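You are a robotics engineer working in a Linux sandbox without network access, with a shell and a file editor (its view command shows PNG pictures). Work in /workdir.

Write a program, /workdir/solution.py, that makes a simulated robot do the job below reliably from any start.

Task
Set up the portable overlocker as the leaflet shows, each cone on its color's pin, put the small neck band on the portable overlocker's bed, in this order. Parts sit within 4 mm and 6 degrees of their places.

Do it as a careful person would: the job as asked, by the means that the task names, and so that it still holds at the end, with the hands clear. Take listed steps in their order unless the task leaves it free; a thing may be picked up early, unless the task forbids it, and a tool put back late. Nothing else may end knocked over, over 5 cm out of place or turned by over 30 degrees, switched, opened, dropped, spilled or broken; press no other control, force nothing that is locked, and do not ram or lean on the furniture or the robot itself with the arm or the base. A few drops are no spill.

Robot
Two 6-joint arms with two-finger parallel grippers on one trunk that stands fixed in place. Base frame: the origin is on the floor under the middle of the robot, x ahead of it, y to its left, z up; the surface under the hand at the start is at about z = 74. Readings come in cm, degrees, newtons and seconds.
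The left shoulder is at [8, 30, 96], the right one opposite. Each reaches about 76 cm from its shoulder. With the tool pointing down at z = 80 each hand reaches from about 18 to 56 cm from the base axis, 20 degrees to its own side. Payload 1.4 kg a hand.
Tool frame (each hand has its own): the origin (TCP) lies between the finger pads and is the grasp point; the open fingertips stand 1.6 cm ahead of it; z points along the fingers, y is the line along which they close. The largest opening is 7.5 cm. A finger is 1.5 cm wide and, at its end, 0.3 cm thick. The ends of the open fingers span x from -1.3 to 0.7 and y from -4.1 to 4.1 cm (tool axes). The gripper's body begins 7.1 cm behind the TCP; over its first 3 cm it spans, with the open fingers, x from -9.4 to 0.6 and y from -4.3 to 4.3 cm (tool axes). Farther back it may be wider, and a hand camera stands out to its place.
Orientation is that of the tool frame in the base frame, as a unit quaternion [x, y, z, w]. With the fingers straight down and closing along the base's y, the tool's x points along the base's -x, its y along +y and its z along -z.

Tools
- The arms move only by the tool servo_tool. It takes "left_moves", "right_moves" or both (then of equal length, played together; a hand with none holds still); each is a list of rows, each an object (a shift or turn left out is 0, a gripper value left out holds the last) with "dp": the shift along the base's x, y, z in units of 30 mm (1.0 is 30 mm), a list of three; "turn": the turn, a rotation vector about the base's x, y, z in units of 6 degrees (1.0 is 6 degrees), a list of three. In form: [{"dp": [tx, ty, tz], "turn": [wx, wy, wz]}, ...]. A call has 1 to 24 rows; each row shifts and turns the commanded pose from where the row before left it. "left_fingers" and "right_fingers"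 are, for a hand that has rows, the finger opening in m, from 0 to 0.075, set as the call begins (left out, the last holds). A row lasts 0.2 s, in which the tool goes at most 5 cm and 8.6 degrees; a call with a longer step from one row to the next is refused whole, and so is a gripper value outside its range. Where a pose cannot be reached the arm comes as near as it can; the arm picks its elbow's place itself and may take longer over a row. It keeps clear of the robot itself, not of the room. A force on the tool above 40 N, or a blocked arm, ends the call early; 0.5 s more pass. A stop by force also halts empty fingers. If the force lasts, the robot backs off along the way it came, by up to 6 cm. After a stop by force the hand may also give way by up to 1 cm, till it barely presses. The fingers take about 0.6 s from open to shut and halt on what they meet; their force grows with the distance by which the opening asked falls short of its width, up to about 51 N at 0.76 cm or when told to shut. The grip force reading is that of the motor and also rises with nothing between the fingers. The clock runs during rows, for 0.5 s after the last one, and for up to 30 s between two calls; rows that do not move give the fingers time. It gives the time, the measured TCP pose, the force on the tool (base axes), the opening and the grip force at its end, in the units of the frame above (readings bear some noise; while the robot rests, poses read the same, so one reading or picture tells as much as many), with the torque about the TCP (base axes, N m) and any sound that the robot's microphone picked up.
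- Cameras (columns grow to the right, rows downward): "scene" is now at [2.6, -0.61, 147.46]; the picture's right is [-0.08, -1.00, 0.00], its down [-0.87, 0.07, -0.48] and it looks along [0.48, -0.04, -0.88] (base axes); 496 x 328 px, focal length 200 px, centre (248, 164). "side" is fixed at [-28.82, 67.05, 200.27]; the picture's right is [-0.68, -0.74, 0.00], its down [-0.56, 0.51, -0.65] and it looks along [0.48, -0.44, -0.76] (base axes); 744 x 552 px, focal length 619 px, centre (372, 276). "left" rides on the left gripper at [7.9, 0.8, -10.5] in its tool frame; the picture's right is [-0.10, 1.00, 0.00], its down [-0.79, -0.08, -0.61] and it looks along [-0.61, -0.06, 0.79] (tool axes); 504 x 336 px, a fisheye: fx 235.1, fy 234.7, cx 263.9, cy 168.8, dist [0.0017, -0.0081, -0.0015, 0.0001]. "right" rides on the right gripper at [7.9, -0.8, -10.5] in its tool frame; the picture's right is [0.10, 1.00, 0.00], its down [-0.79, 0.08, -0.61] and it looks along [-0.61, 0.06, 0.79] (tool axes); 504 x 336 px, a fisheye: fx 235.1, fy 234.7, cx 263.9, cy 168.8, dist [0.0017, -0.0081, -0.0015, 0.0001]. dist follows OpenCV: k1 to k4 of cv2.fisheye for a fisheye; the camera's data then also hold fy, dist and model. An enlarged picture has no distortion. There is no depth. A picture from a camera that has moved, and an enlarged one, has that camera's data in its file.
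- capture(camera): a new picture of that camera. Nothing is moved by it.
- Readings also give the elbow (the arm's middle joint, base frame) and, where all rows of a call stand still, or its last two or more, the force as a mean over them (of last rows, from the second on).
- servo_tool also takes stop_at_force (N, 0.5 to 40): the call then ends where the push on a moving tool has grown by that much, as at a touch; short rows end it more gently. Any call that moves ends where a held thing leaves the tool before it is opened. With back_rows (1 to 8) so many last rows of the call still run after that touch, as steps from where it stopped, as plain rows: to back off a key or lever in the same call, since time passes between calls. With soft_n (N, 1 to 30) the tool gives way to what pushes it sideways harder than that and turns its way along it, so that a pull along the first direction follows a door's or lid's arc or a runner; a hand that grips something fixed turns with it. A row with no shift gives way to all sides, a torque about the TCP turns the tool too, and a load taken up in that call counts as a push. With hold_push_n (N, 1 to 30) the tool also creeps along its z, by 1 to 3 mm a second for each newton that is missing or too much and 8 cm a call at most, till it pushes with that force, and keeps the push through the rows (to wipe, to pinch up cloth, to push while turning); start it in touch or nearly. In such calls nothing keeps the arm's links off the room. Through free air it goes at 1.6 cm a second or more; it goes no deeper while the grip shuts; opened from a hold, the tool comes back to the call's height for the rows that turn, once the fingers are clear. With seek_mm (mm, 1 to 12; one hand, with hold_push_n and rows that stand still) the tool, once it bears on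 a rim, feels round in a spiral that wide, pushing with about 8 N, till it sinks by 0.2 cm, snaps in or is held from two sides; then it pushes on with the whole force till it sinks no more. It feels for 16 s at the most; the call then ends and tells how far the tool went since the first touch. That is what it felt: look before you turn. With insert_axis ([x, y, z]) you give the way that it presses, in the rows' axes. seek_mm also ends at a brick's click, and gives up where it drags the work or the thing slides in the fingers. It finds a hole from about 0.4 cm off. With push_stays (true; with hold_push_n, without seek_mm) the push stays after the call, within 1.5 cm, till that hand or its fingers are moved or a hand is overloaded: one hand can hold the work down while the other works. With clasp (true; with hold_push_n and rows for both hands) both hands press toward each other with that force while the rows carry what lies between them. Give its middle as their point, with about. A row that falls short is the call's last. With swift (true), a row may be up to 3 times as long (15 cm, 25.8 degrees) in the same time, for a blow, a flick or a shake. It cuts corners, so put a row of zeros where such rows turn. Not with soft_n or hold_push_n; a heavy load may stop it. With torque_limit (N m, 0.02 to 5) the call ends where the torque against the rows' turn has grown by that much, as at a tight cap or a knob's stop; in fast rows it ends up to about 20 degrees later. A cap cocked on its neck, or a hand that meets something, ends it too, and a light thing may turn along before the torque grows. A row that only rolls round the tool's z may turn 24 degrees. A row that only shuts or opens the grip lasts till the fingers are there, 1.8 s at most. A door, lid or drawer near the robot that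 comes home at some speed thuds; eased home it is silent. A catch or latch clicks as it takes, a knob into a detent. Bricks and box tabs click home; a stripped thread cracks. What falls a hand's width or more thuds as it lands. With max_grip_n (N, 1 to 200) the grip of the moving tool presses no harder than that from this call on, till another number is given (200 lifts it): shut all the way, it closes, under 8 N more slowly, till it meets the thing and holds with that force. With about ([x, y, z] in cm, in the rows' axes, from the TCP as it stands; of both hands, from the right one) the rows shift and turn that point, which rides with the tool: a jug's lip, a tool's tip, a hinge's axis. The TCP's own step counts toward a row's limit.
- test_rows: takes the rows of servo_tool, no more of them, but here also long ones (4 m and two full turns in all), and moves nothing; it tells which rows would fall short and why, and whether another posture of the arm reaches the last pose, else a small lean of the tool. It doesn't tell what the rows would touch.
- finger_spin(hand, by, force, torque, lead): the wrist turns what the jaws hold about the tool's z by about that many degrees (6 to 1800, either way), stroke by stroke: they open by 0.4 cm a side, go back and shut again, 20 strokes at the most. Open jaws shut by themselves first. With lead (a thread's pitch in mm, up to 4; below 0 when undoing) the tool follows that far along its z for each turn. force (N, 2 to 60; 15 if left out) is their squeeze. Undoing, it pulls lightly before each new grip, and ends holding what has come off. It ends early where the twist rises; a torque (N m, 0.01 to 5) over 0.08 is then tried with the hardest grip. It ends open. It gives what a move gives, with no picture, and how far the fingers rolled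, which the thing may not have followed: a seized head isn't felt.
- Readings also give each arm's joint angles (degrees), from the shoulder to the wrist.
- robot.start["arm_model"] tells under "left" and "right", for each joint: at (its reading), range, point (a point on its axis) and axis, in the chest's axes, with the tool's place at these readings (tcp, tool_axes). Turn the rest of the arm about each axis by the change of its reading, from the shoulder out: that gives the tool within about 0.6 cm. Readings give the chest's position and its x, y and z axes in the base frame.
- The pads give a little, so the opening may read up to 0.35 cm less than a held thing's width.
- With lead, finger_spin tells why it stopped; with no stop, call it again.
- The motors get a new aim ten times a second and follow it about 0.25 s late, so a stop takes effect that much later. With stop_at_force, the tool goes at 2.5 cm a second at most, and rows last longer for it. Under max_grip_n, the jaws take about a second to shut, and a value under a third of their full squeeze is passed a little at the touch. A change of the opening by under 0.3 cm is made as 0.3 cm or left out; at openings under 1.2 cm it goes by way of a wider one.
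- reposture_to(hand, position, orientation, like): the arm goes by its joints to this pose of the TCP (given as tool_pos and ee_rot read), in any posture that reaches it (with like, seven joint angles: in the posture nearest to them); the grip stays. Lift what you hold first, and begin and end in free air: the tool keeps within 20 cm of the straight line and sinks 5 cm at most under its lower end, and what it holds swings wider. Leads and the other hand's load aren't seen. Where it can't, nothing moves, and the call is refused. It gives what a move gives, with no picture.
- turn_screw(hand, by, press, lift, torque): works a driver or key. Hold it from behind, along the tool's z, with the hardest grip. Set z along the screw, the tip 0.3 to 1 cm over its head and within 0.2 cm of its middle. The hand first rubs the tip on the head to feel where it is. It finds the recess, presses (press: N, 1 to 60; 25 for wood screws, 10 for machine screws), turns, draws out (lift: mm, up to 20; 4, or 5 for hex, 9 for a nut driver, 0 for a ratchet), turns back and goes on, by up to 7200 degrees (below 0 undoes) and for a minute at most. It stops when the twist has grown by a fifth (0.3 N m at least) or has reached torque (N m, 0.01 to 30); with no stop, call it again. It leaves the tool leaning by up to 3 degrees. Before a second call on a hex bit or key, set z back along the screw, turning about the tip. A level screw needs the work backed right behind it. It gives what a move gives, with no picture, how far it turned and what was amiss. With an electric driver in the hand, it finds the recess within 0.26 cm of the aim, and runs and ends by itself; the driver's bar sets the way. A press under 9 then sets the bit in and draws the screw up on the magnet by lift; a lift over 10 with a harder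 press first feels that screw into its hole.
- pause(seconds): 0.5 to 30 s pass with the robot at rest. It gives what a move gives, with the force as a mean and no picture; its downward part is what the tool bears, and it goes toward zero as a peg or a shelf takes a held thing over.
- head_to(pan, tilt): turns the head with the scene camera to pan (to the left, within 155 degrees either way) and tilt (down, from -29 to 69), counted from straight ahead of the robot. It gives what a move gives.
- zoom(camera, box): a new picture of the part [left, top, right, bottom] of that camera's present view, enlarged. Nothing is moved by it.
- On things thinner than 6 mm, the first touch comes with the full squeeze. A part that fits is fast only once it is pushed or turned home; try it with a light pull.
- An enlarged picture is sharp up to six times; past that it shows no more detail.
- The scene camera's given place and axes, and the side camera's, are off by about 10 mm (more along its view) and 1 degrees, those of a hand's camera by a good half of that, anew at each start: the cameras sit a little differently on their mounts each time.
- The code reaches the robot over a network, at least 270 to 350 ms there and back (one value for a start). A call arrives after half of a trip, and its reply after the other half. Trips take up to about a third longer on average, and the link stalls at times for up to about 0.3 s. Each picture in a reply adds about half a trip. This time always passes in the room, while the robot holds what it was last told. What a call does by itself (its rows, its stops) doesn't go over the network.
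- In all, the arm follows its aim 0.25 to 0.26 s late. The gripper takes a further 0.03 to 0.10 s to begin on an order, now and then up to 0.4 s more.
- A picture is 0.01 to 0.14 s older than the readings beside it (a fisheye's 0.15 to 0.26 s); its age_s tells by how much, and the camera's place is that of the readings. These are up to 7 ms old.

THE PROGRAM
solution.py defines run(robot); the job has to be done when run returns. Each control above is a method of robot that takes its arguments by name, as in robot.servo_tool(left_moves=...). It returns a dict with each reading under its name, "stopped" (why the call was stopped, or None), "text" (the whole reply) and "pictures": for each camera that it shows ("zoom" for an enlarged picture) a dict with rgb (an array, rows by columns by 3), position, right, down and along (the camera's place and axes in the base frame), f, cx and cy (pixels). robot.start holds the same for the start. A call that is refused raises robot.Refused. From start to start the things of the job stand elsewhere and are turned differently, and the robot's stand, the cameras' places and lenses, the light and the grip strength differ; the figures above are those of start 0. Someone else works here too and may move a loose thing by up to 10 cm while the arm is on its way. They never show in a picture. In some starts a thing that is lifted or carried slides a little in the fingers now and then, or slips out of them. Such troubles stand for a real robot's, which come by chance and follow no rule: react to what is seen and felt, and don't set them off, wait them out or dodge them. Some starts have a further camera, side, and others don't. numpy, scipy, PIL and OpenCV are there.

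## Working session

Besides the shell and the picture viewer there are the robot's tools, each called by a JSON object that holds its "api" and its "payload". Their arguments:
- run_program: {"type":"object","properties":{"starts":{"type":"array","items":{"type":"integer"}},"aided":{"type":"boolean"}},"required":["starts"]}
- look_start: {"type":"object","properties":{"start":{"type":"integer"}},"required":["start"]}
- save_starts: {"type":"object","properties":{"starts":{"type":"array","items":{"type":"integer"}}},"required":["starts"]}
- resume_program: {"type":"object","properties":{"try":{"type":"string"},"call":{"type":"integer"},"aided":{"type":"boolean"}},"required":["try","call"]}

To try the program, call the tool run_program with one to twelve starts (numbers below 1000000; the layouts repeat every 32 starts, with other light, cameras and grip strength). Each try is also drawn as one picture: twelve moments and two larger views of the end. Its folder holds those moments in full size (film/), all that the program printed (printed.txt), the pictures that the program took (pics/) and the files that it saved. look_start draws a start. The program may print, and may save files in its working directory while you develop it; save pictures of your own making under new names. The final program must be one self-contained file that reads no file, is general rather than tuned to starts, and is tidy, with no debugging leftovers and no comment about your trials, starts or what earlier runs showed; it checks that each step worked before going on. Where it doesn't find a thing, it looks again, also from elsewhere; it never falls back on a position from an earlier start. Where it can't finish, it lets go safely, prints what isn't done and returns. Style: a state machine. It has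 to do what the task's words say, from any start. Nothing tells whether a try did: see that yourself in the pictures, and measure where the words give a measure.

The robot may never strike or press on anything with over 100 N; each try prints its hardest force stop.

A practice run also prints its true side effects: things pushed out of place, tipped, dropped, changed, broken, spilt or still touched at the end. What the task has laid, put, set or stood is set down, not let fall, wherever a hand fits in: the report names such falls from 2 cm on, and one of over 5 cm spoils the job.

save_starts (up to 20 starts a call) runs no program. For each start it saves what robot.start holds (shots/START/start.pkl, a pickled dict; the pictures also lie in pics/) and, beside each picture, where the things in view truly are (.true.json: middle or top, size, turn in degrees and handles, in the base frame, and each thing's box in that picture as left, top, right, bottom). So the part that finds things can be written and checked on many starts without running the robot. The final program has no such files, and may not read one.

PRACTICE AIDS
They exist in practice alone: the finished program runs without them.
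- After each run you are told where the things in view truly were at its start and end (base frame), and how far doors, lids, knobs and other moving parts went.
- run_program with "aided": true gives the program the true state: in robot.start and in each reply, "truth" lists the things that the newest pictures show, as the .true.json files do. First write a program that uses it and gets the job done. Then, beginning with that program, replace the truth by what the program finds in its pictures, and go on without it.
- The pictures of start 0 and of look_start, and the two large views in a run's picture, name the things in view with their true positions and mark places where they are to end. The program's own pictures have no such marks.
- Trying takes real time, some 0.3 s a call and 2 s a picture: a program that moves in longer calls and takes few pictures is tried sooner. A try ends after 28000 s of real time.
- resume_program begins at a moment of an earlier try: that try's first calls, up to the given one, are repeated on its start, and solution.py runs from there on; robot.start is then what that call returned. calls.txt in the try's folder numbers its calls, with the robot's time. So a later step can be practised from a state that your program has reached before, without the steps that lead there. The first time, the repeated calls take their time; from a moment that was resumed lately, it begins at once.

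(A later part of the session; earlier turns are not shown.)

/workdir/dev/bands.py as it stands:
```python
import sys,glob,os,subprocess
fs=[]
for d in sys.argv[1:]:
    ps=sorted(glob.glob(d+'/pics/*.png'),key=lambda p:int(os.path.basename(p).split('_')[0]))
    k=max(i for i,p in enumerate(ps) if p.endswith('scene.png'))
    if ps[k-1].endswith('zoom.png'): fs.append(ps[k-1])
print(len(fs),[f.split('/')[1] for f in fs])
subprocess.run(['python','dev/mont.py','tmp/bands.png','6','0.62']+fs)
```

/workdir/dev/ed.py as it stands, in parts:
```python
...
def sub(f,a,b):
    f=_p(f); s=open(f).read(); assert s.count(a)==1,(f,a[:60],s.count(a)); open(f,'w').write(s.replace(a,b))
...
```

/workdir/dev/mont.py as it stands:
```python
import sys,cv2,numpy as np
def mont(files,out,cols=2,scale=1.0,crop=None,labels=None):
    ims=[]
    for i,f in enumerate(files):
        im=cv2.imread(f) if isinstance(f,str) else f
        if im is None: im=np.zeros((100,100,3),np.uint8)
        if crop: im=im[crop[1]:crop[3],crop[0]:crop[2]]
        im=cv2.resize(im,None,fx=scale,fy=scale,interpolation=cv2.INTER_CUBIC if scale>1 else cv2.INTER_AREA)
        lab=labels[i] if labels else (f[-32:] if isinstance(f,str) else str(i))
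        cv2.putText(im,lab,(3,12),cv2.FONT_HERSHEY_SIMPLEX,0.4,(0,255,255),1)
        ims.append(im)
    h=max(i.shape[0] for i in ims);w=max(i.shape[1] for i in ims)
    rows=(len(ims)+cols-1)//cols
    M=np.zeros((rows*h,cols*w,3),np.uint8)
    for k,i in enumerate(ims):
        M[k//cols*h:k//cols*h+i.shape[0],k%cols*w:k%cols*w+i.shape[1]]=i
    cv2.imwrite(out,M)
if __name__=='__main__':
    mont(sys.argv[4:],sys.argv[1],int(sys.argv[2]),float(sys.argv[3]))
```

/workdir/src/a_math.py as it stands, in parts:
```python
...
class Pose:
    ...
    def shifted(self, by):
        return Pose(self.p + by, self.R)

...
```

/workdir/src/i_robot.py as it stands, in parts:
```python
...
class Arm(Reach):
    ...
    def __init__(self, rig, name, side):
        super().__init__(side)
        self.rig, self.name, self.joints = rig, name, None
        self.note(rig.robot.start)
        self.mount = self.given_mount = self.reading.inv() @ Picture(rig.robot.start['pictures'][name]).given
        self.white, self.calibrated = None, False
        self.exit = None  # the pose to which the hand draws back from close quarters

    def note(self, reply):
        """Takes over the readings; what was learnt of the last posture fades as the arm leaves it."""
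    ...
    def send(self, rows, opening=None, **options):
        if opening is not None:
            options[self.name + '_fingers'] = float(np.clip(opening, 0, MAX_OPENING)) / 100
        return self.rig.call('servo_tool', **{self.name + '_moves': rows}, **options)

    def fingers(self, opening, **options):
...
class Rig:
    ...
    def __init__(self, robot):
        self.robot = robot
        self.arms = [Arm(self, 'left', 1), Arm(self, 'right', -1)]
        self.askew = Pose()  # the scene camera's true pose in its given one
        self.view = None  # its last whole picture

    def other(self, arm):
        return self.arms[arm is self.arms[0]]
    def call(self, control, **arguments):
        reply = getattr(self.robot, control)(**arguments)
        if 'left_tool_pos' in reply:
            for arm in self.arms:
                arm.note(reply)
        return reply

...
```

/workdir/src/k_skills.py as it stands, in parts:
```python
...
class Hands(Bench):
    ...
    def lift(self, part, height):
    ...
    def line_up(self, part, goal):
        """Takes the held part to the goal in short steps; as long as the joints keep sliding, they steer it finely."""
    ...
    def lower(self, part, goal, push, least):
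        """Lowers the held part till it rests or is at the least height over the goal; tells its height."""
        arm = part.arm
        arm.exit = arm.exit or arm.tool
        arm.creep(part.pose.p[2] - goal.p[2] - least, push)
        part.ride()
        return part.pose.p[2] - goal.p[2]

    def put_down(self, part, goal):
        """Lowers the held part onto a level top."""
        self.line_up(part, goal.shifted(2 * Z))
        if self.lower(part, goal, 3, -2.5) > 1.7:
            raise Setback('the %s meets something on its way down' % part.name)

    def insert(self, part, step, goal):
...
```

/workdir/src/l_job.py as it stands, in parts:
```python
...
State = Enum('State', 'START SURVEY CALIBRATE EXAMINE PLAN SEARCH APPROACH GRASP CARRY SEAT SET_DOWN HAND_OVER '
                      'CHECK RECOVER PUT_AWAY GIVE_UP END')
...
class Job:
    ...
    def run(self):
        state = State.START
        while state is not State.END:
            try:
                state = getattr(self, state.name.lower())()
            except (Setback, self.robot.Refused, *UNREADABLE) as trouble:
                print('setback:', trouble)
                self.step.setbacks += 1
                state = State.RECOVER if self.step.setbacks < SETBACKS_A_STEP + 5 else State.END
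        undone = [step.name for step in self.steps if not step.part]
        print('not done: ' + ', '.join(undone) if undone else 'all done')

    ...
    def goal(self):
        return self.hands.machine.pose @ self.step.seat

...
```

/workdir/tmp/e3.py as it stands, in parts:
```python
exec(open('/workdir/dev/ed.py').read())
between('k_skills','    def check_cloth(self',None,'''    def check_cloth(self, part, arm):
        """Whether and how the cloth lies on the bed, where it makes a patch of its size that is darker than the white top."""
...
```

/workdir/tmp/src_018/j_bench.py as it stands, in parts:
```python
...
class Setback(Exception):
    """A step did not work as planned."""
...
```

View /workdir/tmp/held.png

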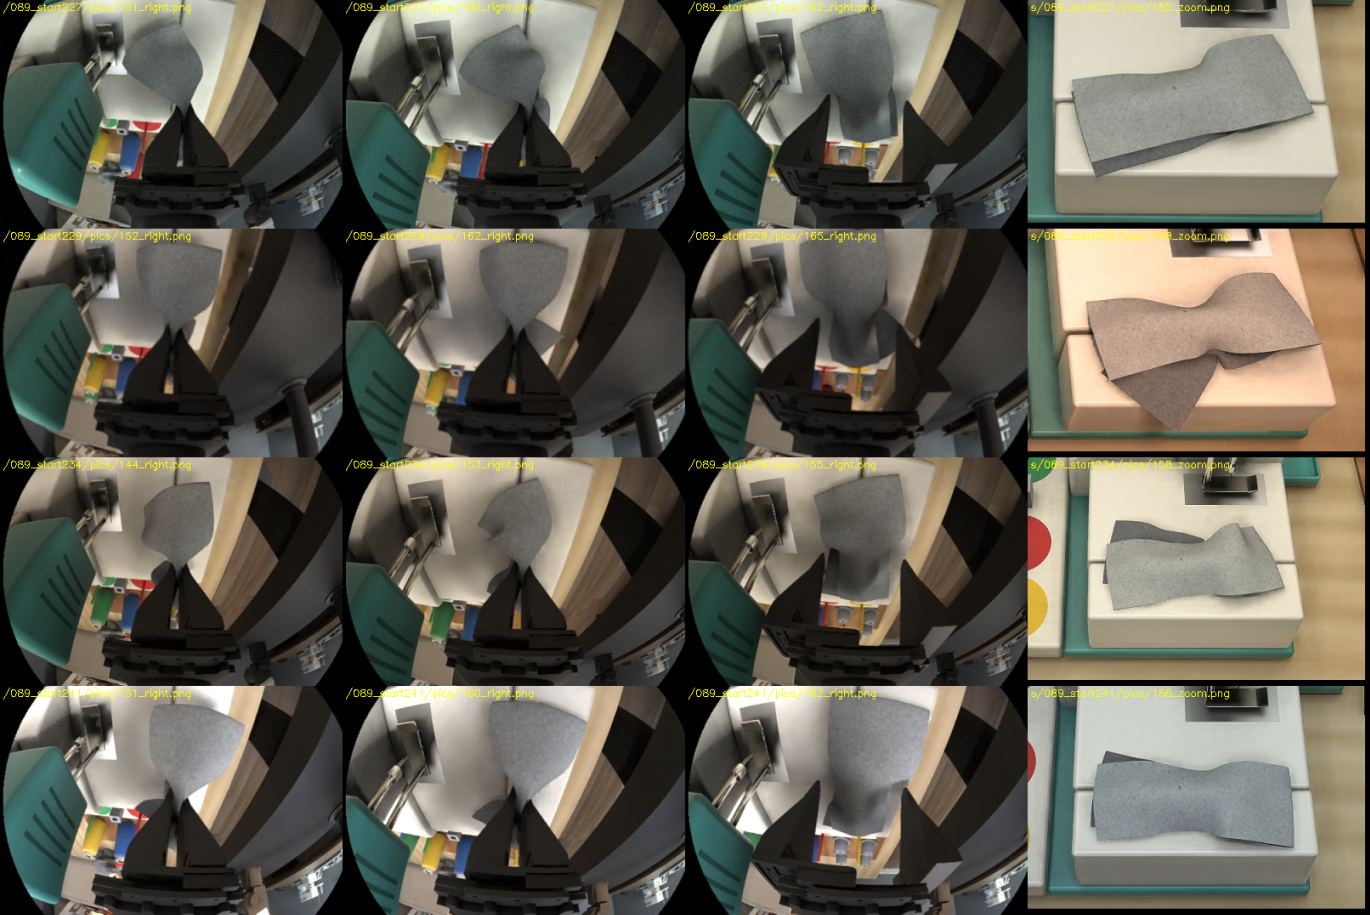

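```bash
cd /workdir && python - <<'E'
exec(open('/workdir/dev/ed.py').read())
sub('k_skills','''        """Lowers the held part onto a level top."""
        self.line_up(part, goal.shifted(2 * Z))
        if self.lower(part, goal, 3, -2.5) > 1.7:
            raise Setback('the %s meets something on its way down' % part.name)
''','''        """Lowers the held part onto a level top; on cloth the fingers then ease up, so as not to drag it as they open."""
        self.line_up(part, goal.shifted(2 * Z))
        if self.lower(part, goal, 3, -2.5) > 1.7:
            raise Setback('the %s meets something on its way down' % part.name)
        if part.kind.soft:
            self.lift(part, 1.5)
''')
E
python dev/build.py dbg; sed -n '/^class Bench/,$p' src/j_bench.py | grep -n "def travel_to" -B2 -A75
```

```text
2993 lines 154 kB
35-    # ----- moving through free space
36-
37:    def travel_to(self, arm, joints, speed=3.2):
38-        """Takes the arm round all obstacles to a posture."""
39-        held = self.load(arm)
40-        course = Course(arm, arm.joints, joints, arm.opening, self.obstacles(arm, held), held and held.grip(held.kind.skin))
41-        path = course.find(self.generator, PATH_MARGIN / (1 + self.dead_ends)) if course.end_gaps[1] > -0.3 else None
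42-        self.dead_ends = self.dead_ends + 1 if path is None else 0
43-        if path is None:
44-            raise Setback('no free way for the %s arm' % arm.name)
45-        arrived = arm.follow(path, speed)
46-        if held:
47-            held.ride()
48-        if not arrived:
49-            raise Setback('the %s arm did not arrive' % arm.name)
50-
51-    def go(self, arm, tool):
52-        self.travel_to(arm, arm.posture_for(tool))
53-
54-    def bring(self, part, tool):
55-        """Carries the part to a tool pose or, where it would pass close by something, to a roomier spot beside that."""
56-        arm, shifts = part.arm, np.vstack([0 * X, 1.3 * about(2, np.arange(0, 360, 45)) @ X])
57-        arm.posture_for(tool)
58-        joints, room = arm.joints_to(tool.p + shifts, np.tile(tool.R, (len(shifts), 1, 1)))
59-        gaps = np.minimum(arm.clearance(joints, arm.opening, self.obstacles(arm, part), part.grip(part.kind.skin)), 1.5)
60-        gaps[1:] -= np.where(room[1:] > 4, 0.55, np.inf)
61-        self.travel_to(arm, joints[gaps.argmax()])
62-
63-    def unfold(self, arm):
64-        """Draws the hand back and up before anything is known of the table."""
65-        arm.fingers(3.0)
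66-        foot = arm_base(arm.side) * [1, 1, 0]
67-        arm.glide(Pose(foot + 24 * unit((arm.tool.p - foot) * [1, 1, 0]) + max(arm.tool.p[2], 91) * Z, arm.tool.R), 2.5)
68-        arm.glide(arm.tool.shifted(12 * Z), 2.5)
69-        if not arm.follow([arm.joints, np.r_[arm.joints[0], PARKED[1:]], PARKED], 3.2):
70-            raise Setback('the %s arm did not get clear of the table' % arm.name)
71-
72-    def park(self, arm):
73-        if travel(arm.joints, PARKED) > 3:
74-            self.travel_to(arm, PARKED)
75-
76-    # ----- the scene camera
77-
78-    def survey(self, between_steps):
79-        """Finds the machine, the loose parts and what else is on the table."""
80-        picture = self.rig.panorama(FIELD)
81-        self.locate_machine(picture)
82-        if self.table is None:
83-            self.locate_table(picture)
84-        for part in self.parts:
85-            if part.pose and not (part.seat or part.arm or part.examined):
86-                score, pose = sight(picture, part.kind, part.pose, [self.machine, *self.things(part)])
87-                part.seen_close = False
88-                if score < max(0.65 * part.score, 0.3):
89-                    part.lose()
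90-                elif norm(pose(part.kind.middle) - part.middle) > 0.8:
91-                    part.pose = pose
92-        impression = Impression(picture)
93-        self.locate_lost(picture, self.orderly and impression.changes(self.orderly))
94-        if self.orderly is None or between_steps:
95-            self.orderly = impression
96-        area = self.unexplained(picture)
97-        blobs = clutter_in(picture, self.table, area)
98-        self.heaps, self.low_heaps = ([heap_over(picture, pixels, slope) for pixels in blobs] for slope in (2.2, 0.5))
99-        fallen = [part.body for part in self.parts if part.pose and part.kind.boxy and part.handled and not part.seat]
100-        self.bare = BareTable(picture, self.table, area, np.any([picture.silhouette(body, 9) for body in fallen], axis=0))
101-        return picture
102-
103-    def locate_machine(self, picture):
104-        """Finds the machine; the first time, its standing level on the table tells how the camera sits."""
105-        body = self.machine or Body(machine_shapes())
106-        fit = self.machine and fit_pose(body, [picture], spread(0.3, 0.4), self.things(), body.pose(MACHINE_MIDDLE), False)
107-        if not fit or fit.quality < 0.6:
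108-            fit = find_machine(picture, body)
109-            if not fit or fit.quality < 0.45:
110-                raise Setback('the overlocker is not in sight')
111-            fit = fit_pose(body.at(fit.pose), [picture], spread(0.7, 1), pivot=fit.pose(MACHINE_MIDDLE), search=False)
112-        level = upright(np.r_[fit.pose(MACHINE_MIDDLE)[:2], TABLE_TOP + MACHINE_MIDDLE[2]], fit.pose.yaw) @ Pose(-MACHINE_MIDDLE)
```

{"api": "run_program", "payload": {"starts": [234,240,236,233,238,228]}}

```text
start 234: the program ran to its end; ended at 1021 s after 604 calls; force stops 0; side effects: none; picture: runs/090_start234/film.png
truly, at the start (base frame, cm): cone holder middle [32.5, 27.8, 76.5], turned 90.0 degrees; thread cone middle [66.7, 22.1, 79.6], turned 160.0 degrees; cone holder middle [32.5, 19.2, 76.5], turned 90.0 degrees; thread cone middle [47.5, 28.0, 80.4], turned 90.0 degrees; cone holder middle [35.0, 36.8, 75.7], turned 87.0 degrees; thread cone middle [55.0, 18.3, 80.4], turned -24.0 degrees; cone holder middle [39.5, 19.2, 76.5], turned 90.0 degrees; thread cone middle [46.9, 20.1, 80.4], turned 179.0 degrees; thread tree middle [55.5, -46.8, 89.0], turned 1.0 degrees; bed extension middle [55.2, -31.8, 78.4], turned -89.0 degrees; trim catcher middle [55.4, -40.0, 76.8], turned 1.0 degrees; small neck band middle [36.5, -34.3, 74.2], its own corners [[33.0, -42.2, 74.1], [39.6, -42.3, 74.1], [39.9, -42.2, 74.2], [33.3, -42.2, 74.3]], 55% lying open; portable overlocker's bed top [36.7, -8.3, 83.5], turned 0.0 degrees; cone board middle [45.0, 23.5, 75.1], turned -90.0 degrees; grey cardigan middle [59.5, 45.9, 76.8], its own corners (two of the hem, then the upper outer ends) [[60.3, 53.3, 74.3], [66.5, 38.0, 74.3], [59.4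, 40.4, 74.5], [53.8, 46.1, 74.2]], the middle of its top edge [65.3, 48.6, 74.2], 16% lying open; orange shorts middle [57.5, -59.5, 78.2], its own corners (two of the hem, then the upper outer ends) [[52.7, -56.7, 74.1], [56.1, -65.1, 74.1], [61.3, -61.9, 74.4], [61.2, -57.0, 74.1]], the middle of its top edge [64.9, -57.5, 74.2], 19% lying open
truly, at the end (base frame, cm): cone holder middle [35.5, 8.7, 79.2], turned 71.0 degrees; thread cone middle [35.5, 8.6, 83.5], turned 132.0 degrees; cone holder middle [42.5, 8.6, 79.2], turned 89.0 degrees; thread cone middle [42.6, 8.7, 83.5], turned 68.0 degrees; cone holder middle [53.0, 8.7, 79.2], turned 52.0 degrees; thread cone middle [53.1, 8.7, 83.5], turned -34.0 degrees; cone holder middle [59.9, 8.7, 79.2], turned 90.0 degrees; thread cone middle [60.0, 8.6, 83.5], turned 167.0 degrees; thread tree middle [47.7, 8.7, 91.7], turned 0.0 degrees; bed extension middle [34.6, -8.4, 79.8], turned 0.0 degrees; trim catcher middle [57.5, -21.2, 77.2], turned 0.0 degrees; small neck band middle [36.6, -8.3, 84.0], its own corners [[39.6, -0.6, 83.6], [33.0, -0.6, 83.6], [32.3, -1.1, 83.6], [38.8, -0.1, 83.6]], 54% lying open; portable overlocker's bed top [36.7, -8.3, 83.5], turned 0.0 degrees
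setback: the bed extension did not come up
all done
real 718s, cpu 114s, 604 calls, 419 MB

start 240: the program ran to its end; ended at 1201 s after 670 calls; force stops 0; side effects: none; picture: runs/090_start240/film.png
truly, at the start (base frame, cm): cone holder middle [28.1, 33.5, 76.5], turned 89.0 degrees; thread cone middle [52.0, 24.3, 80.4], turned 89.0 degrees; cone holder middle [28.0, 24.9, 76.5], turned 89.0 degrees; thread cone middle [47.3, 35.5, 80.4], turned 49.0 degrees; cone holder middle [35.1, 38.1, 76.2], turned 60.0 degrees; thread cone middle [63.4, 39.0, 76.3], turned 128.0 degrees; cone holder middle [35.0, 24.8, 76.5], turned 89.0 degrees; thread cone middle [43.0, 24.5, 80.4], turned 89.0 degrees; thread tree middle [52.4, -41.4, 89.0], turned -2.0 degrees; bed extension middle [52.8, -26.5, 78.4], turned -92.0 degrees; trim catcher middle [52.6, -34.7, 76.8], turned -2.0 degrees; small neck band middle [31.5, -29.3, 74.2], its own corners [[28.0, -37.2, 74.1], [34.6, -37.3, 74.1], [34.9, -37.2, 74.2], [28.3, -37.2, 74.3]], 55% lying open; portable overlocker's bed top [31.5, -1.8, 83.5], turned -1.0 degrees; cone board middle [40.5, 29.0, 75.1], turned -91.0 degrees; fittings board middle [52.6, -33.7, 76.0], turned -92.0 degrees; grey cardigan middle [54.5, 50.9, 76.8], its own corners (two of the hem, then the upper outer ends) [[55.3, 58.3, 74.3], [61.5, 43.0, 74.3], [54.4, 45.4, 74.5], [48.8, 51.1, 74.2]], the middle of its top edge [60.3, 53.6, 74.2], 16% lying open
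truly, at the end (base frame, cm): cone holder middle [37.7, 15.0, 79.2], turned 56.0 degrees; thread cone middle [30.6, 15.2, 83.5], turned 78.0 degrees; cone holder middle [30.7, 15.2, 79.2], turned 78.0 degrees; thread cone middle [37.7, 15.0, 83.5], turned 22.0 degrees; cone holder middle [55.1, 14.7, 79.2], turned -16.0 degrees; thread cone middle [48.0, 14.9, 83.5], turned 33.0 degrees; cone holder middle [48.0, 14.9, 79.2], turned 78.0 degrees; thread cone middle [55.3, 14.7, 83.5], turned 78.0 degrees; thread tree middle [42.9, 15.0, 91.7], turned -2.0 degrees; bed extension middle [29.5, -1.8, 79.8], turned -1.0 degrees; trim catcher middle [51.9, -15.1, 77.2], turned 179.0 degrees; small neck band middle [31.1, -2.5, 83.7], its own corners [[27.3, -10.2, 83.6], [33.9, -10.6, 83.6], [34.3, -10.3, 83.7], [27.7, -10.3, 83.8]], 56% lying open; portable overlocker's bed top [31.5, -1.8, 83.5], turned -1.0 degrees
setback: the left arm did not arrive
all done
real 834s, cpu 153s, 670 calls, 424 MB

start 236: the program ran to its end; ended at 1241 s after 727 calls; force stops 0; side effects: none; picture: runs/090_start236/film.png
truly, at the start (base frame, cm): cone holder middle [22.5, 37.8, 76.5], turned 90.0 degrees; thread cone middle [46.5, 29.0, 80.4], turned 90.0 degrees; cone holder middle [22.5, 29.2, 76.5], turned 90.0 degrees; thread cone middle [37.5, 38.0, 80.4], turned 90.0 degrees; cone holder middle [31.3, 46.1, 75.7], turned -119.0 degrees; thread cone middle [59.5, 37.3, 76.3], turned 108.0 degrees; cone holder middle [29.5, 29.2, 76.5], turned 90.0 degrees; thread cone middle [38.1, 30.4, 80.4], turned 84.0 degrees; thread tree middle [48.2, -35.8, 89.0], turned 4.0 degrees; bed extension middle [47.3, -20.9, 78.4], turned -86.0 degrees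; trim catcher middle [47.8, -29.1, 76.8], turned 4.0 degrees; small neck band middle [26.5, -24.3, 74.2], its own corners [[23.0, -32.2, 74.1], [29.6, -32.3, 74.1], [29.9, -32.2, 74.2], [23.3, -32.2, 74.3]], 55% lying open; portable overlocker's bed top [51.5, -9.8, 83.5], turned 89.0 degrees; fittings board middle [47.7, -28.1, 76.0], turned -86.0 degrees; grey cardigan middle [49.5, 55.9, 76.8], its own corners (two of the hem, then the upper outer ends) [[50.3, 63.3, 74.3], [56.5, 48.0, 74.3], [49.4, 50.4, 74.5], [43.8, 56.1, 74.2]], the middle of its top edge [55.3, 58.6, 74.2], 16% lying open; cone board middle [35.0, 33.5, 75.1], turned -90.0 degrees
truly, at the end (base frame, cm): cone holder middle [34.5, -10.8, 79.2], turned -16.0 degrees; thread cone middle [34.5, -10.8, 83.5], turned 33.0 degrees; cone holder middle [34.6, -3.7, 79.2], turned 9.0 degrees; thread cone middle [34.6, -3.8, 83.5], turned 23.0 degrees; cone holder middle [34.9, 13.7, 79.2], turned -179.0 degrees; thread cone middle [34.8, 6.6, 83.5], turned 16.0 degrees; cone holder middle [34.8, 6.7, 79.2], turned -10.0 degrees; thread cone middle [35.0, 13.6, 83.5], turned 48.0 degrees; thread tree middle [34.9, 1.5, 91.7], turned 89.0 degrees; bed extension middle [51.4, -11.9, 79.8], turned -91.0 degrees; trim catcher middle [64.6, 10.7, 77.2], turned -91.0 degrees; small neck band middle [51.4, -9.1, 84.1], its own corners [[43.9, -5.2, 83.6], [43.5, -11.9, 83.6], [43.5, -11.5, 83.8], [44.2, -4.9, 83.7]], 52% lying open; portable overlocker's bed top [51.5, -9.8, 83.5], turned 89.0 degrees
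setback: the hand met something at the cone holder
all done
real 881s, cpu 161s, 727 calls, 420 MB

start 233: the program ran to its end; ended at 1108 s after 652 calls; force stops 0; side effects: none; picture: runs/090_start233/film.png
truly, at the start (base frame, cm): cone holder middle [22.5, 37.8, 76.5], turned 90.0 degrees; thread cone middle [57.1, 36.5, 79.6], turned -113.0 degrees; cone holder middle [22.5, 29.2, 76.5], turned 90.0 degrees; thread cone middle [37.5, 38.0, 80.4], turned 90.0 degrees; cone holder middle [27.2, 46.3, 75.7], turned 73.0 degrees; thread cone middle [46.5, 38.0, 80.4], turned 90.0 degrees; cone holder middle [29.5, 29.2, 76.5], turned 90.0 degrees; thread cone middle [37.5, 29.0, 80.4], turned 90.0 degrees; thread tree middle [48.6, -37.2, 89.0], turned 2.0 degrees; bed extension middle [48.0, -22.3, 78.4], turned -88.0 degrees; trim catcher middle [48.3, -30.5, 76.8], turned 2.0 degrees; small neck band middle [26.5, -24.3, 74.2], its own corners [[23.0, -32.2, 74.1], [29.6, -32.3, 74.1], [29.9, -32.2, 74.2], [23.3, -32.2, 74.3]], 55% lying open; portable overlocker's bed top [26.7, 1.7, 83.5], turned 0.0 degrees; cone board middle [35.0, 33.5, 75.1], turned -90.0 degrees; fittings board middle [48.3, -29.5, 76.0], turned -88.0 degrees; orange shorts middle [47.5, -49.5, 78.2], its own corners (two of the hem, then the upper outer ends) [[42.7, -46.7, 74.1], [46.1, -55.1, 74.1], [51.3, -51.9, 74.4], [51.2, -47.0, 74.1]], the middle of its top edge [54.9, -47.5, 74.2], 19% lying open
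truly, at the end (base frame, cm): cone holder middle [25.6, 18.7, 79.2], turned 40.0 degrees; thread cone middle [25.6, 18.7, 83.5], turned -153.0 degrees; cone holder middle [32.5, 18.6, 79.2], turned 120.0 degrees; thread cone middle [32.5, 18.6, 83.5], turned 54.0 degrees; cone holder middle [43.0, 18.7, 79.2], turned 34.0 degrees; thread cone middle [43.0, 18.6, 83.5], turned 59.0 degrees; cone holder middle [50.0, 18.7, 79.2], turned 31.0 degrees; thread cone middle [50.1, 18.6, 83.5], turned 70.0 degrees; thread tree middle [37.7, 18.8, 91.7], turned 0.0 degrees; bed extension middle [24.7, 1.6, 79.8], turned 0.0 degrees; trim catcher middle [47.4, -11.1, 77.2], turned -180.0 degrees; small neck band middle [26.6, 1.2, 84.0], its own corners [[23.2, -6.7, 83.6], [29.8, -6.5, 83.6], [30.0, -6.4, 83.7], [23.4, -6.6, 83.8]], 50% lying open; portable overlocker's bed top [26.7, 1.7, 83.5], turned 0.0 degrees
setback: the hand did not get to the cone holder
all done
real 800s, cpu 124s, 652 calls, 424 MB

start 238: the program ran to its end; ended at 1109 s after 656 calls; force stops 0; side effects: none; picture: runs/090_start238/film.png
truly, at the start (base frame, cm): cone holder middle [22.5, 27.8, 76.5], turned 90.0 degrees; thread cone middle [46.5, 19.0, 80.4], turned 90.0 degrees; cone holder middle [22.5, 19.2, 76.5], turned 90.0 degrees; thread cone middle [44.0, 39.3, 77.4], turned -2.0 degrees; cone holder middle [35.3, 36.5, 75.7], turned -31.0 degrees; thread cone middle [56.9, 22.7, 79.6], turned -139.0 degrees; cone holder middle [29.5, 19.2, 76.5], turned 90.0 degrees; thread cone middle [37.3, 22.9, 80.4], turned 135.0 degrees; thread tree middle [47.6, -45.7, 89.0], turned 7.0 degrees; bed extension middle [45.9, -30.8, 78.4], turned -83.0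 degrees; trim catcher middle [46.9, -39.0, 76.8], turned 7.0 degrees; small neck band middle [26.5, -34.3, 74.2], its own corners [[23.0, -42.2, 74.1], [29.6, -42.3, 74.1], [29.9, -42.2, 74.2], [23.3, -42.2, 74.3]], 55% lying open; portable overlocker's bed top [26.7, -8.3, 83.5], turned 0.0 degrees; cone board middle [35.0, 23.5, 75.1], turned -90.0 degrees; orange shorts middle [47.5, -59.5, 78.2], its own corners (two of the hem, then the upper outer ends) [[42.7, -56.7, 74.1], [46.1, -65.1, 74.1], [51.3, -61.9, 74.4], [51.2, -57.0, 74.1]], the middle of its top edge [54.9, -57.5, 74.2], 19% lying open; grey cardigan middle [49.4, 46.1, 76.6], its own corners (two of the hem, then the upper outer ends) [[50.3, 53.3, 74.3], [56.5, 38.0, 74.3], [49.2, 40.6, 74.5], [43.9, 46.2, 74.3]], the middle of its top edge [55.4, 48.6, 74.2], 16% lying open
truly, at the end (base frame, cm): cone holder middle [25.5, 8.7, 79.2], turned 45.0 degrees; thread cone middle [25.7, 8.6, 83.5], turned 60.0 degrees; cone holder middle [32.5, 8.7, 79.2], turned 129.0 degrees; thread cone middle [32.7, 8.7, 83.5], turned -161.0 degrees; cone holder middle [49.9, 8.6, 79.2], turned -65.0 degrees; thread cone middle [43.0, 8.5, 83.5], turned -165.0 degrees; cone holder middle [43.0, 8.7, 79.2], turned 117.0 degrees; thread cone middle [50.0, 8.7, 83.5], turned 115.0 degrees; thread tree middle [37.7, 8.7, 91.7], turned 0.0 degrees; bed extension middle [24.5, -8.4, 79.8], turned 0.0 degrees; trim catcher middle [47.4, -21.2, 77.2], turned -180.0 degrees; small neck band middle [26.3, -8.0, 83.7], its own corners [[30.4, -0.5, 83.6], [23.9, 0.1, 83.6], [23.7, 0.0, 83.7], [30.3, -0.4, 83.7]], 55% lying open; portable overlocker's bed top [26.7, -8.3, 83.5], turned 0.0 degrees
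all done
real 850s, cpu 143s, 656 calls, 419 MB

start 228: the program ran to its end; ended at 1030 s after 585 calls; force stops 0; side effects: none; picture: runs/090_start228/film.png
truly, at the start (base frame, cm): cone holder middle [22.5, 17.8, 76.5], turned 90.0 degrees; thread cone middle [55.5, 18.6, 79.6], turned 91.0 degrees; cone holder middle [22.5, 9.2, 76.5], turned 90.0 degrees; thread cone middle [38.6, 17.6, 80.4], turned -33.0 degrees; cone holder middle [30.5, 23.1, 76.2], turned 5.0 degrees; thread cone middle [46.5, 18.0, 80.4], turned 90.0 degrees; cone holder middle [29.5, 9.2, 76.5], turned 90.0 degrees; thread cone middle [37.5, 9.0, 80.4], turned 90.0 degrees; thread tree middle [45.9, -55.3, 89.0], turned -3.0 degrees; bed extension middle [46.8, -40.4, 78.4], turned -93.0 degrees; trim catcher middle [49.9, -48.2, 76.8], turned -10.0 degrees; small neck band middle [26.5, -44.3, 74.2], its own corners [[23.0, -52.2, 74.1], [29.6, -52.3, 74.1], [29.9, -52.2, 74.2], [23.3, -52.2, 74.3]], 55% lying open; portable overlocker's bed top [26.7, -18.3, 83.5], turned 0.0 degrees; grey cardigan middle [49.5, 35.9, 76.8], its own corners (two of the hem, then the upper outer ends) [[50.3, 43.3, 74.3], [56.5, 28.0, 74.3], [49.4, 30.4, 74.5], [43.8, 36.1, 74.2]], the middle of its top edge [55.3, 38.6, 74.2], 16% lying open; fittings board middle [46.4, -47.6, 76.0], turned -93.0 degrees; cone board middle [35.0, 13.5, 75.1], turned -90.0 degrees
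truly, at the end (base frame, cm): cone holder middle [25.6, -1.3, 79.2], turned 83.0 degrees; thread cone middle [25.8, -1.3, 83.5], turned 46.0 degrees; cone holder middle [32.6, -1.3, 79.2], turned 40.0 degrees; thread cone middle [32.6, -1.4, 83.5], turned -59.0 degrees; cone holder middle [50.0, -1.3, 79.2], turned -58.0 degrees; thread cone middle [42.9, -1.4, 83.5], turned 65.0 degrees; cone holder middle [43.0, -1.3, 79.2], turned -12.0 degrees; thread cone middle [50.1, -1.3, 83.5], turned 65.0 degrees; thread tree middle [37.7, -1.2, 91.7], turned 0.0 degrees; bed extension middle [24.5, -18.4, 79.8], turned 0.0 degrees; trim catcher middle [47.4, -31.2, 77.2], turned 0.0 degrees; small neck band middle [27.0, -18.7, 84.1], its own corners [[29.2, -10.9, 83.6], [22.7, -11.5, 83.6], [22.8, -11.6, 83.8], [29.2, -10.6, 83.7]], 51% lying open; portable overlocker's bed top [26.7, -18.3, 83.5], turned 0.0 degrees
setback: the trim catcher is not where it was
setback: the trim catcher is caught on its way in
setback: the hand met something at the cone holder
all done
real 778s, cpu 149s, 585 calls, 426 MB
```

```bash
cd /workdir; for s in 234 240 236 233 228; do echo "=== $s"; grep -n -B7 -A3 "SETBACK" runs/090_start$s/log.txt | grep -v "learn\|survey M" | cut -c1-700; done; python dev/bands.py runs/090_start*
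```

```text
=== 234
22-[58|115|83] == PLAN bed extension 2.4 right w5.5 [ 53.96 -30.79  74.48] 0.2(t20 h1) 2.2(t20 h90) final  
23-[58|115|83] == APPROACH bed extension
24-[61|122|86] refit bed extension q0.94 at [  7.61 -40.74   0.85] t0.8 y0.9 d0.41/0.7 
25-[61|122|86] == GRASP bed extension
26-[63|125|89] refit bed extension q0.90 at [  7.58 -40.76   0.92] t0.5 y0.9 d0.08/0.5 
27-[65|130|90] grip 5.45 of 5.5
28-[66|132|91] STOPPED stopped in row 4 (right hand): the held thing left the tool; the commanded pose is now the measured one
29:[67|134|92] !! SETBACK the bed extension did not come up
30-[67|134|92] == RECOVER bed extension
32-[76|140|102] == PLAN bed extension 2.7 right w5.5 [ 52.36 -30.19  76.21] 0.2(t28 h0) 2.2(t30 h90) final  
=== 240
177-[410|746|486] refit green cone q0.96 at [-11.84  29.38   3.  ] t94.1 y-150.0 d0.11/0.9 
178-[412|751|488] grip 4.6 of 4.5
180-[416|754|491] refit green cone q0.95 at [-11.65  29.55   5.54] t93.9 y-149.6 d0.16/0.3 
181-[416|754|491] == CARRY green cone
182-[417|759|497] STOPPED stopped in row 6 (left hand): the held thing left the tool; the commanded pose is now the measured one
183-[417|759|497] MISS joints [ 59.96  32.9  114.46  52.75  28.03 -47.76] path [[66, 42, 103, 54, 25, -49], [62, 34, 114, 53, 29, -49], [34, 18, 119, 38, 14, -35], [11, 7, 124, 23, 4, -23], [2, 3, 125, 15, 1, -18], [2, 3, 126, 15, 1, -17], [-20, -5, 130, -5, -5, -3], [-21, -4, 130, -7, -4, -2], [-21, -3, 130, -7, -4, -2], [-20, 1, 130, -12, 1, 1]] |stopped in row 6 (left hand): the held thing left the tool; the commanded pose is now the measured one
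184:[417|759|497] !! SETBACK the left arm did not arrive
185-[417|759|497] == RECOVER green cone
187-[428|771|507] == PLAN green cone 1.1 left w4.5 [31.25 40.94 77.54] 0.6(t47 h-64) 0.2(t50 h-21) final  
=== 236
152-[379|654|445] == PLAN cone holder 0.7 left w3.3 [23.38 37.91 74.43] 0.4(t20 h100) 0.3(t20 h-51) final  
153-[379|654|445] == APPROACH cone holder
155-[384|668|450] refit cone holder q0.97 at [36.11 12.82  0.76] t0.5 y0.0 d0.39/0.2 
156-[384|668|450] == GRASP cone holder
158-[388|672|453] refit cone holder q0.98 at [36.1  12.82  0.76] t0.4 y0.0 d0.02/0.1 
159:[391|676|454] !! SETBACK the hand met something at the cone holder
160-[391|676|454] == RECOVER cone holder
162-[400|683|463] == PLAN cone holder 1.0 left w3.3 [23.19 37.81 74.76] 0.2(t10 h58) 0.6(t10 h-51) final  
=== 233
64-[151|271|198] refit trim catcher q0.90 at [  9.81 -29.75   1.18] t0.7 y-179.6 d0.24/0.9 
66-[159|277|207] == PLAN cone holder 0.8 left w3.3 [30.18 28.57 74.49] 0.4(t30 h45) 0.3(t30 h-20) final  
67-[159|277|207] == APPROACH cone holder
68-[162|290|211] refit cone holder q0.95 at [-8.18 10.52  0.76] t0.4 y-5.0 d0.30/0.2 
69-[162|290|211] == GRASP cone holder
70:[165|295|213] !! SETBACK the hand did not get to the cone holder
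71-[165|295|213] == RECOVER cone holder
73-[174|301|222] == PLAN cone holder 0.9 left w3.3 [30.1  28.46 74.76] 0.4(t0 h85) 0.4(t0 h0) final  
=== 228
41-[103|179|144] == PLAN trim catcher 2.6 right w0.25 [ 52.09 -48.99  74.4 ] 0.6(t30 h-99) 1.2(t30 h90) final  
42-[103|179|144] == APPROACH trim catcher
44-[108|197|150] refit trim catcher q0.88 at [ 12.14 -47.6    0.94] t1.5 y170.0 d0.82/1.8 
45-[108|197|150] == GRASP trim catcher
47-[112|202|153] refit trim catcher q0.26 at [ 12.04 -47.28   0.61] t3.5 y169.4 d0.46/2.1 
48:[112|202|153] !! SETBACK the trim catcher is not where it was
49-[112|202|153] == RECOVER trim catcher
51-[121|210|174] == PLAN trim catcher 1.1 right w0.25 [ 46.29 -46.94  74.28] 0.3(t40 h-10) 0.5(t40 h0) final  
--
63-[135|242|191] == SEAT trim catcher
65-[137|242|193] refit trim catcher q0.68 at [  8.38 -30.69   4.  ] t1.4 y-179.9 d0.08/1.2 
66-[140|246|196] refit trim catcher q0.88 at [  9.75 -29.63   3.78] t0.4 y-179.7 d0.08/0.9 
68-[143|252|200] refit trim catcher q0.68 at [  9.66 -29.52   4.14] t11.6 y-179.8 d0.08/0.6 
69-[146|261|205] STOPPED stopped in row 18 (right hand): the force on the tool changed by as much as was asked; the commanded pose now 
70:[146|261|205] !! SETBACK the trim catcher is caught on its way in
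71-[146|261|205] == RECOVER trim catcher
72-[149|264|208] refit trim catcher q0.90 at [  9.76 -29.63   3.47] t2.0 y-179.6 d0.14/2.4 
73-[149|264|209] == PLAN trim catcher 0.9 right w0.25 [ 49.37 -31.59  77.47] None 0.9(t38 h1) final  
--
106-[205|354|269] refit cone holder q0.85 at [12.25 -0.05  3.47] t0.2 y-60.1 d0.07/0.2 
108-[213|360|278] == PLAN cone holder 0.5 left w3.3 [31.38  8.51 74.58] 0.2(t20 h-10) 0.3(t20 h-20) final  
109-[213|360|278] == APPROACH cone holder
110-[216|373|281] refit cone holder q0.97 at [-8.24 10.52  0.8 ] t0.4 y0.0 d0.24/0.2 
111-[216|373|281] == GRASP cone holder
112-[218|376|282] refit cone holder q0.94 at [-8.27 10.55  0.81] t0.2 y0.0 d0.04/0.3 
113:[221|380|283] !! SETBACK the hand met something at the cone holder
114-[221|380|283] == RECOVER cone holder
116-[230|387|292] == PLAN cone holder 0.5 right w3.3 [31.23  8.54 74.81] 0.3(t10 h121) 0.2(t10 h20) final  
6 ['090_start228', '090_start233', '090_start234', '090_start236', '090_start238', '090_start240']
```

View /workdir/tmp/bands.png

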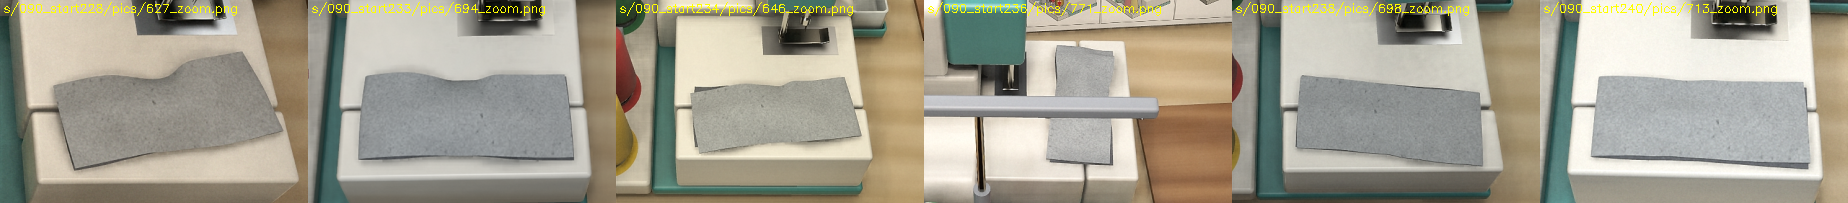

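```bash
cd /workdir && python - <<'E'
exec(open('/workdir/dev/ed.py').read())
sub('i_robot','''        self.exit = None  # the pose to which the hand draws back from close quarters
''','''        self.exit = None  # the pose to which the hand draws back from close quarters
        self.stopped = None  # why its last move ended early
''')
sub('i_robot','''        return self.rig.call('servo_tool', **{self.name + '_moves': rows}, **options)
''','''        reply = self.rig.call('servo_tool', **{self.name + '_moves': rows}, **options)
        self.stopped = reply['stopped']
        return reply
''')
sub('l_job','''                print('setback:', trouble)
''','''                print('setback:', trouble, *('(%s)' % arm.stopped for arm in self.arms if arm.stopped))
''')
E
grep -n "did not come up" -B6 -A2 src/k_skills.py
```

```text
80-    def lift(self, part, height):
81-        arm = part.arm
82-        stopped = arm.glide(arm.tool.shifted(height * Z), 0.8)['stopped']
83-        part.ride()
84-        if stopped:
85-            self.release(part)
86:            raise Setback('the %s did not come up' % part.name)
87-        arm.exit = None
88-
```

```bash
cd /workdir && cp tmp/src_085/i_robot.py tmp/src_085/l_job.py src/ && python - <<'E'
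exec(open('/workdir/dev/ed.py').read())
sub('i_robot','''        self.view = None  # its last whole picture
''','''        self.view = None  # its last whole picture
        self.stops = []  # why moves have ended early
''')
sub('i_robot','''        if 'left_tool_pos' in reply:
''','''        if reply.get('stopped'):
            self.stops.append(reply['stopped'])
        if 'left_tool_pos' in reply:
''')
sub('l_job','''        state = State.START
        while state is not State.END:
            try:
''','''        state, stops = State.START, self.hands.rig.stops
        while state is not State.END:
            stops.clear()
            try:
''')
sub('l_job','''                print('setback:', trouble)
''','''                print('setback:', trouble, *('(%s)' % reason for reason in stops))
''')
E
python dev/build.py && diff solution.py tmp/solution_085.py; cp solution.py tmp/solution_091.py; rm -rf tmp/src_091; cp -r src tmp/src_091; md5sum solution.py; awk 'length>130' solution.py | wc -l
```

```text
2849 lines 146 kB
1797d1796
<         self.stops = []  # why moves have ended early
1804,1805d1802
<         if reply.get('stopped'):
<             self.stops.append(reply['stopped'])
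2423c2420
<         """Lowers the held part onto a level top; on cloth the fingers then ease up, so as not to drag it as they open."""
---
>         """Lowers the held part onto a level top."""
2427,2428d2423
<         if part.kind.soft:
<             self.lift(part, 1.5)
2630c2625
<         state, stops = State.START, self.hands.rig.stops
---
>         state = State.START
2632d2626
<             stops.clear()
2636c2630
<                 print('setback:', trouble, *('(%s)' % reason for reason in stops))
---
>                 print('setback:', trouble)
ca5f9c9c80cb8d491f457b6072681e6f  solution.py
0
```

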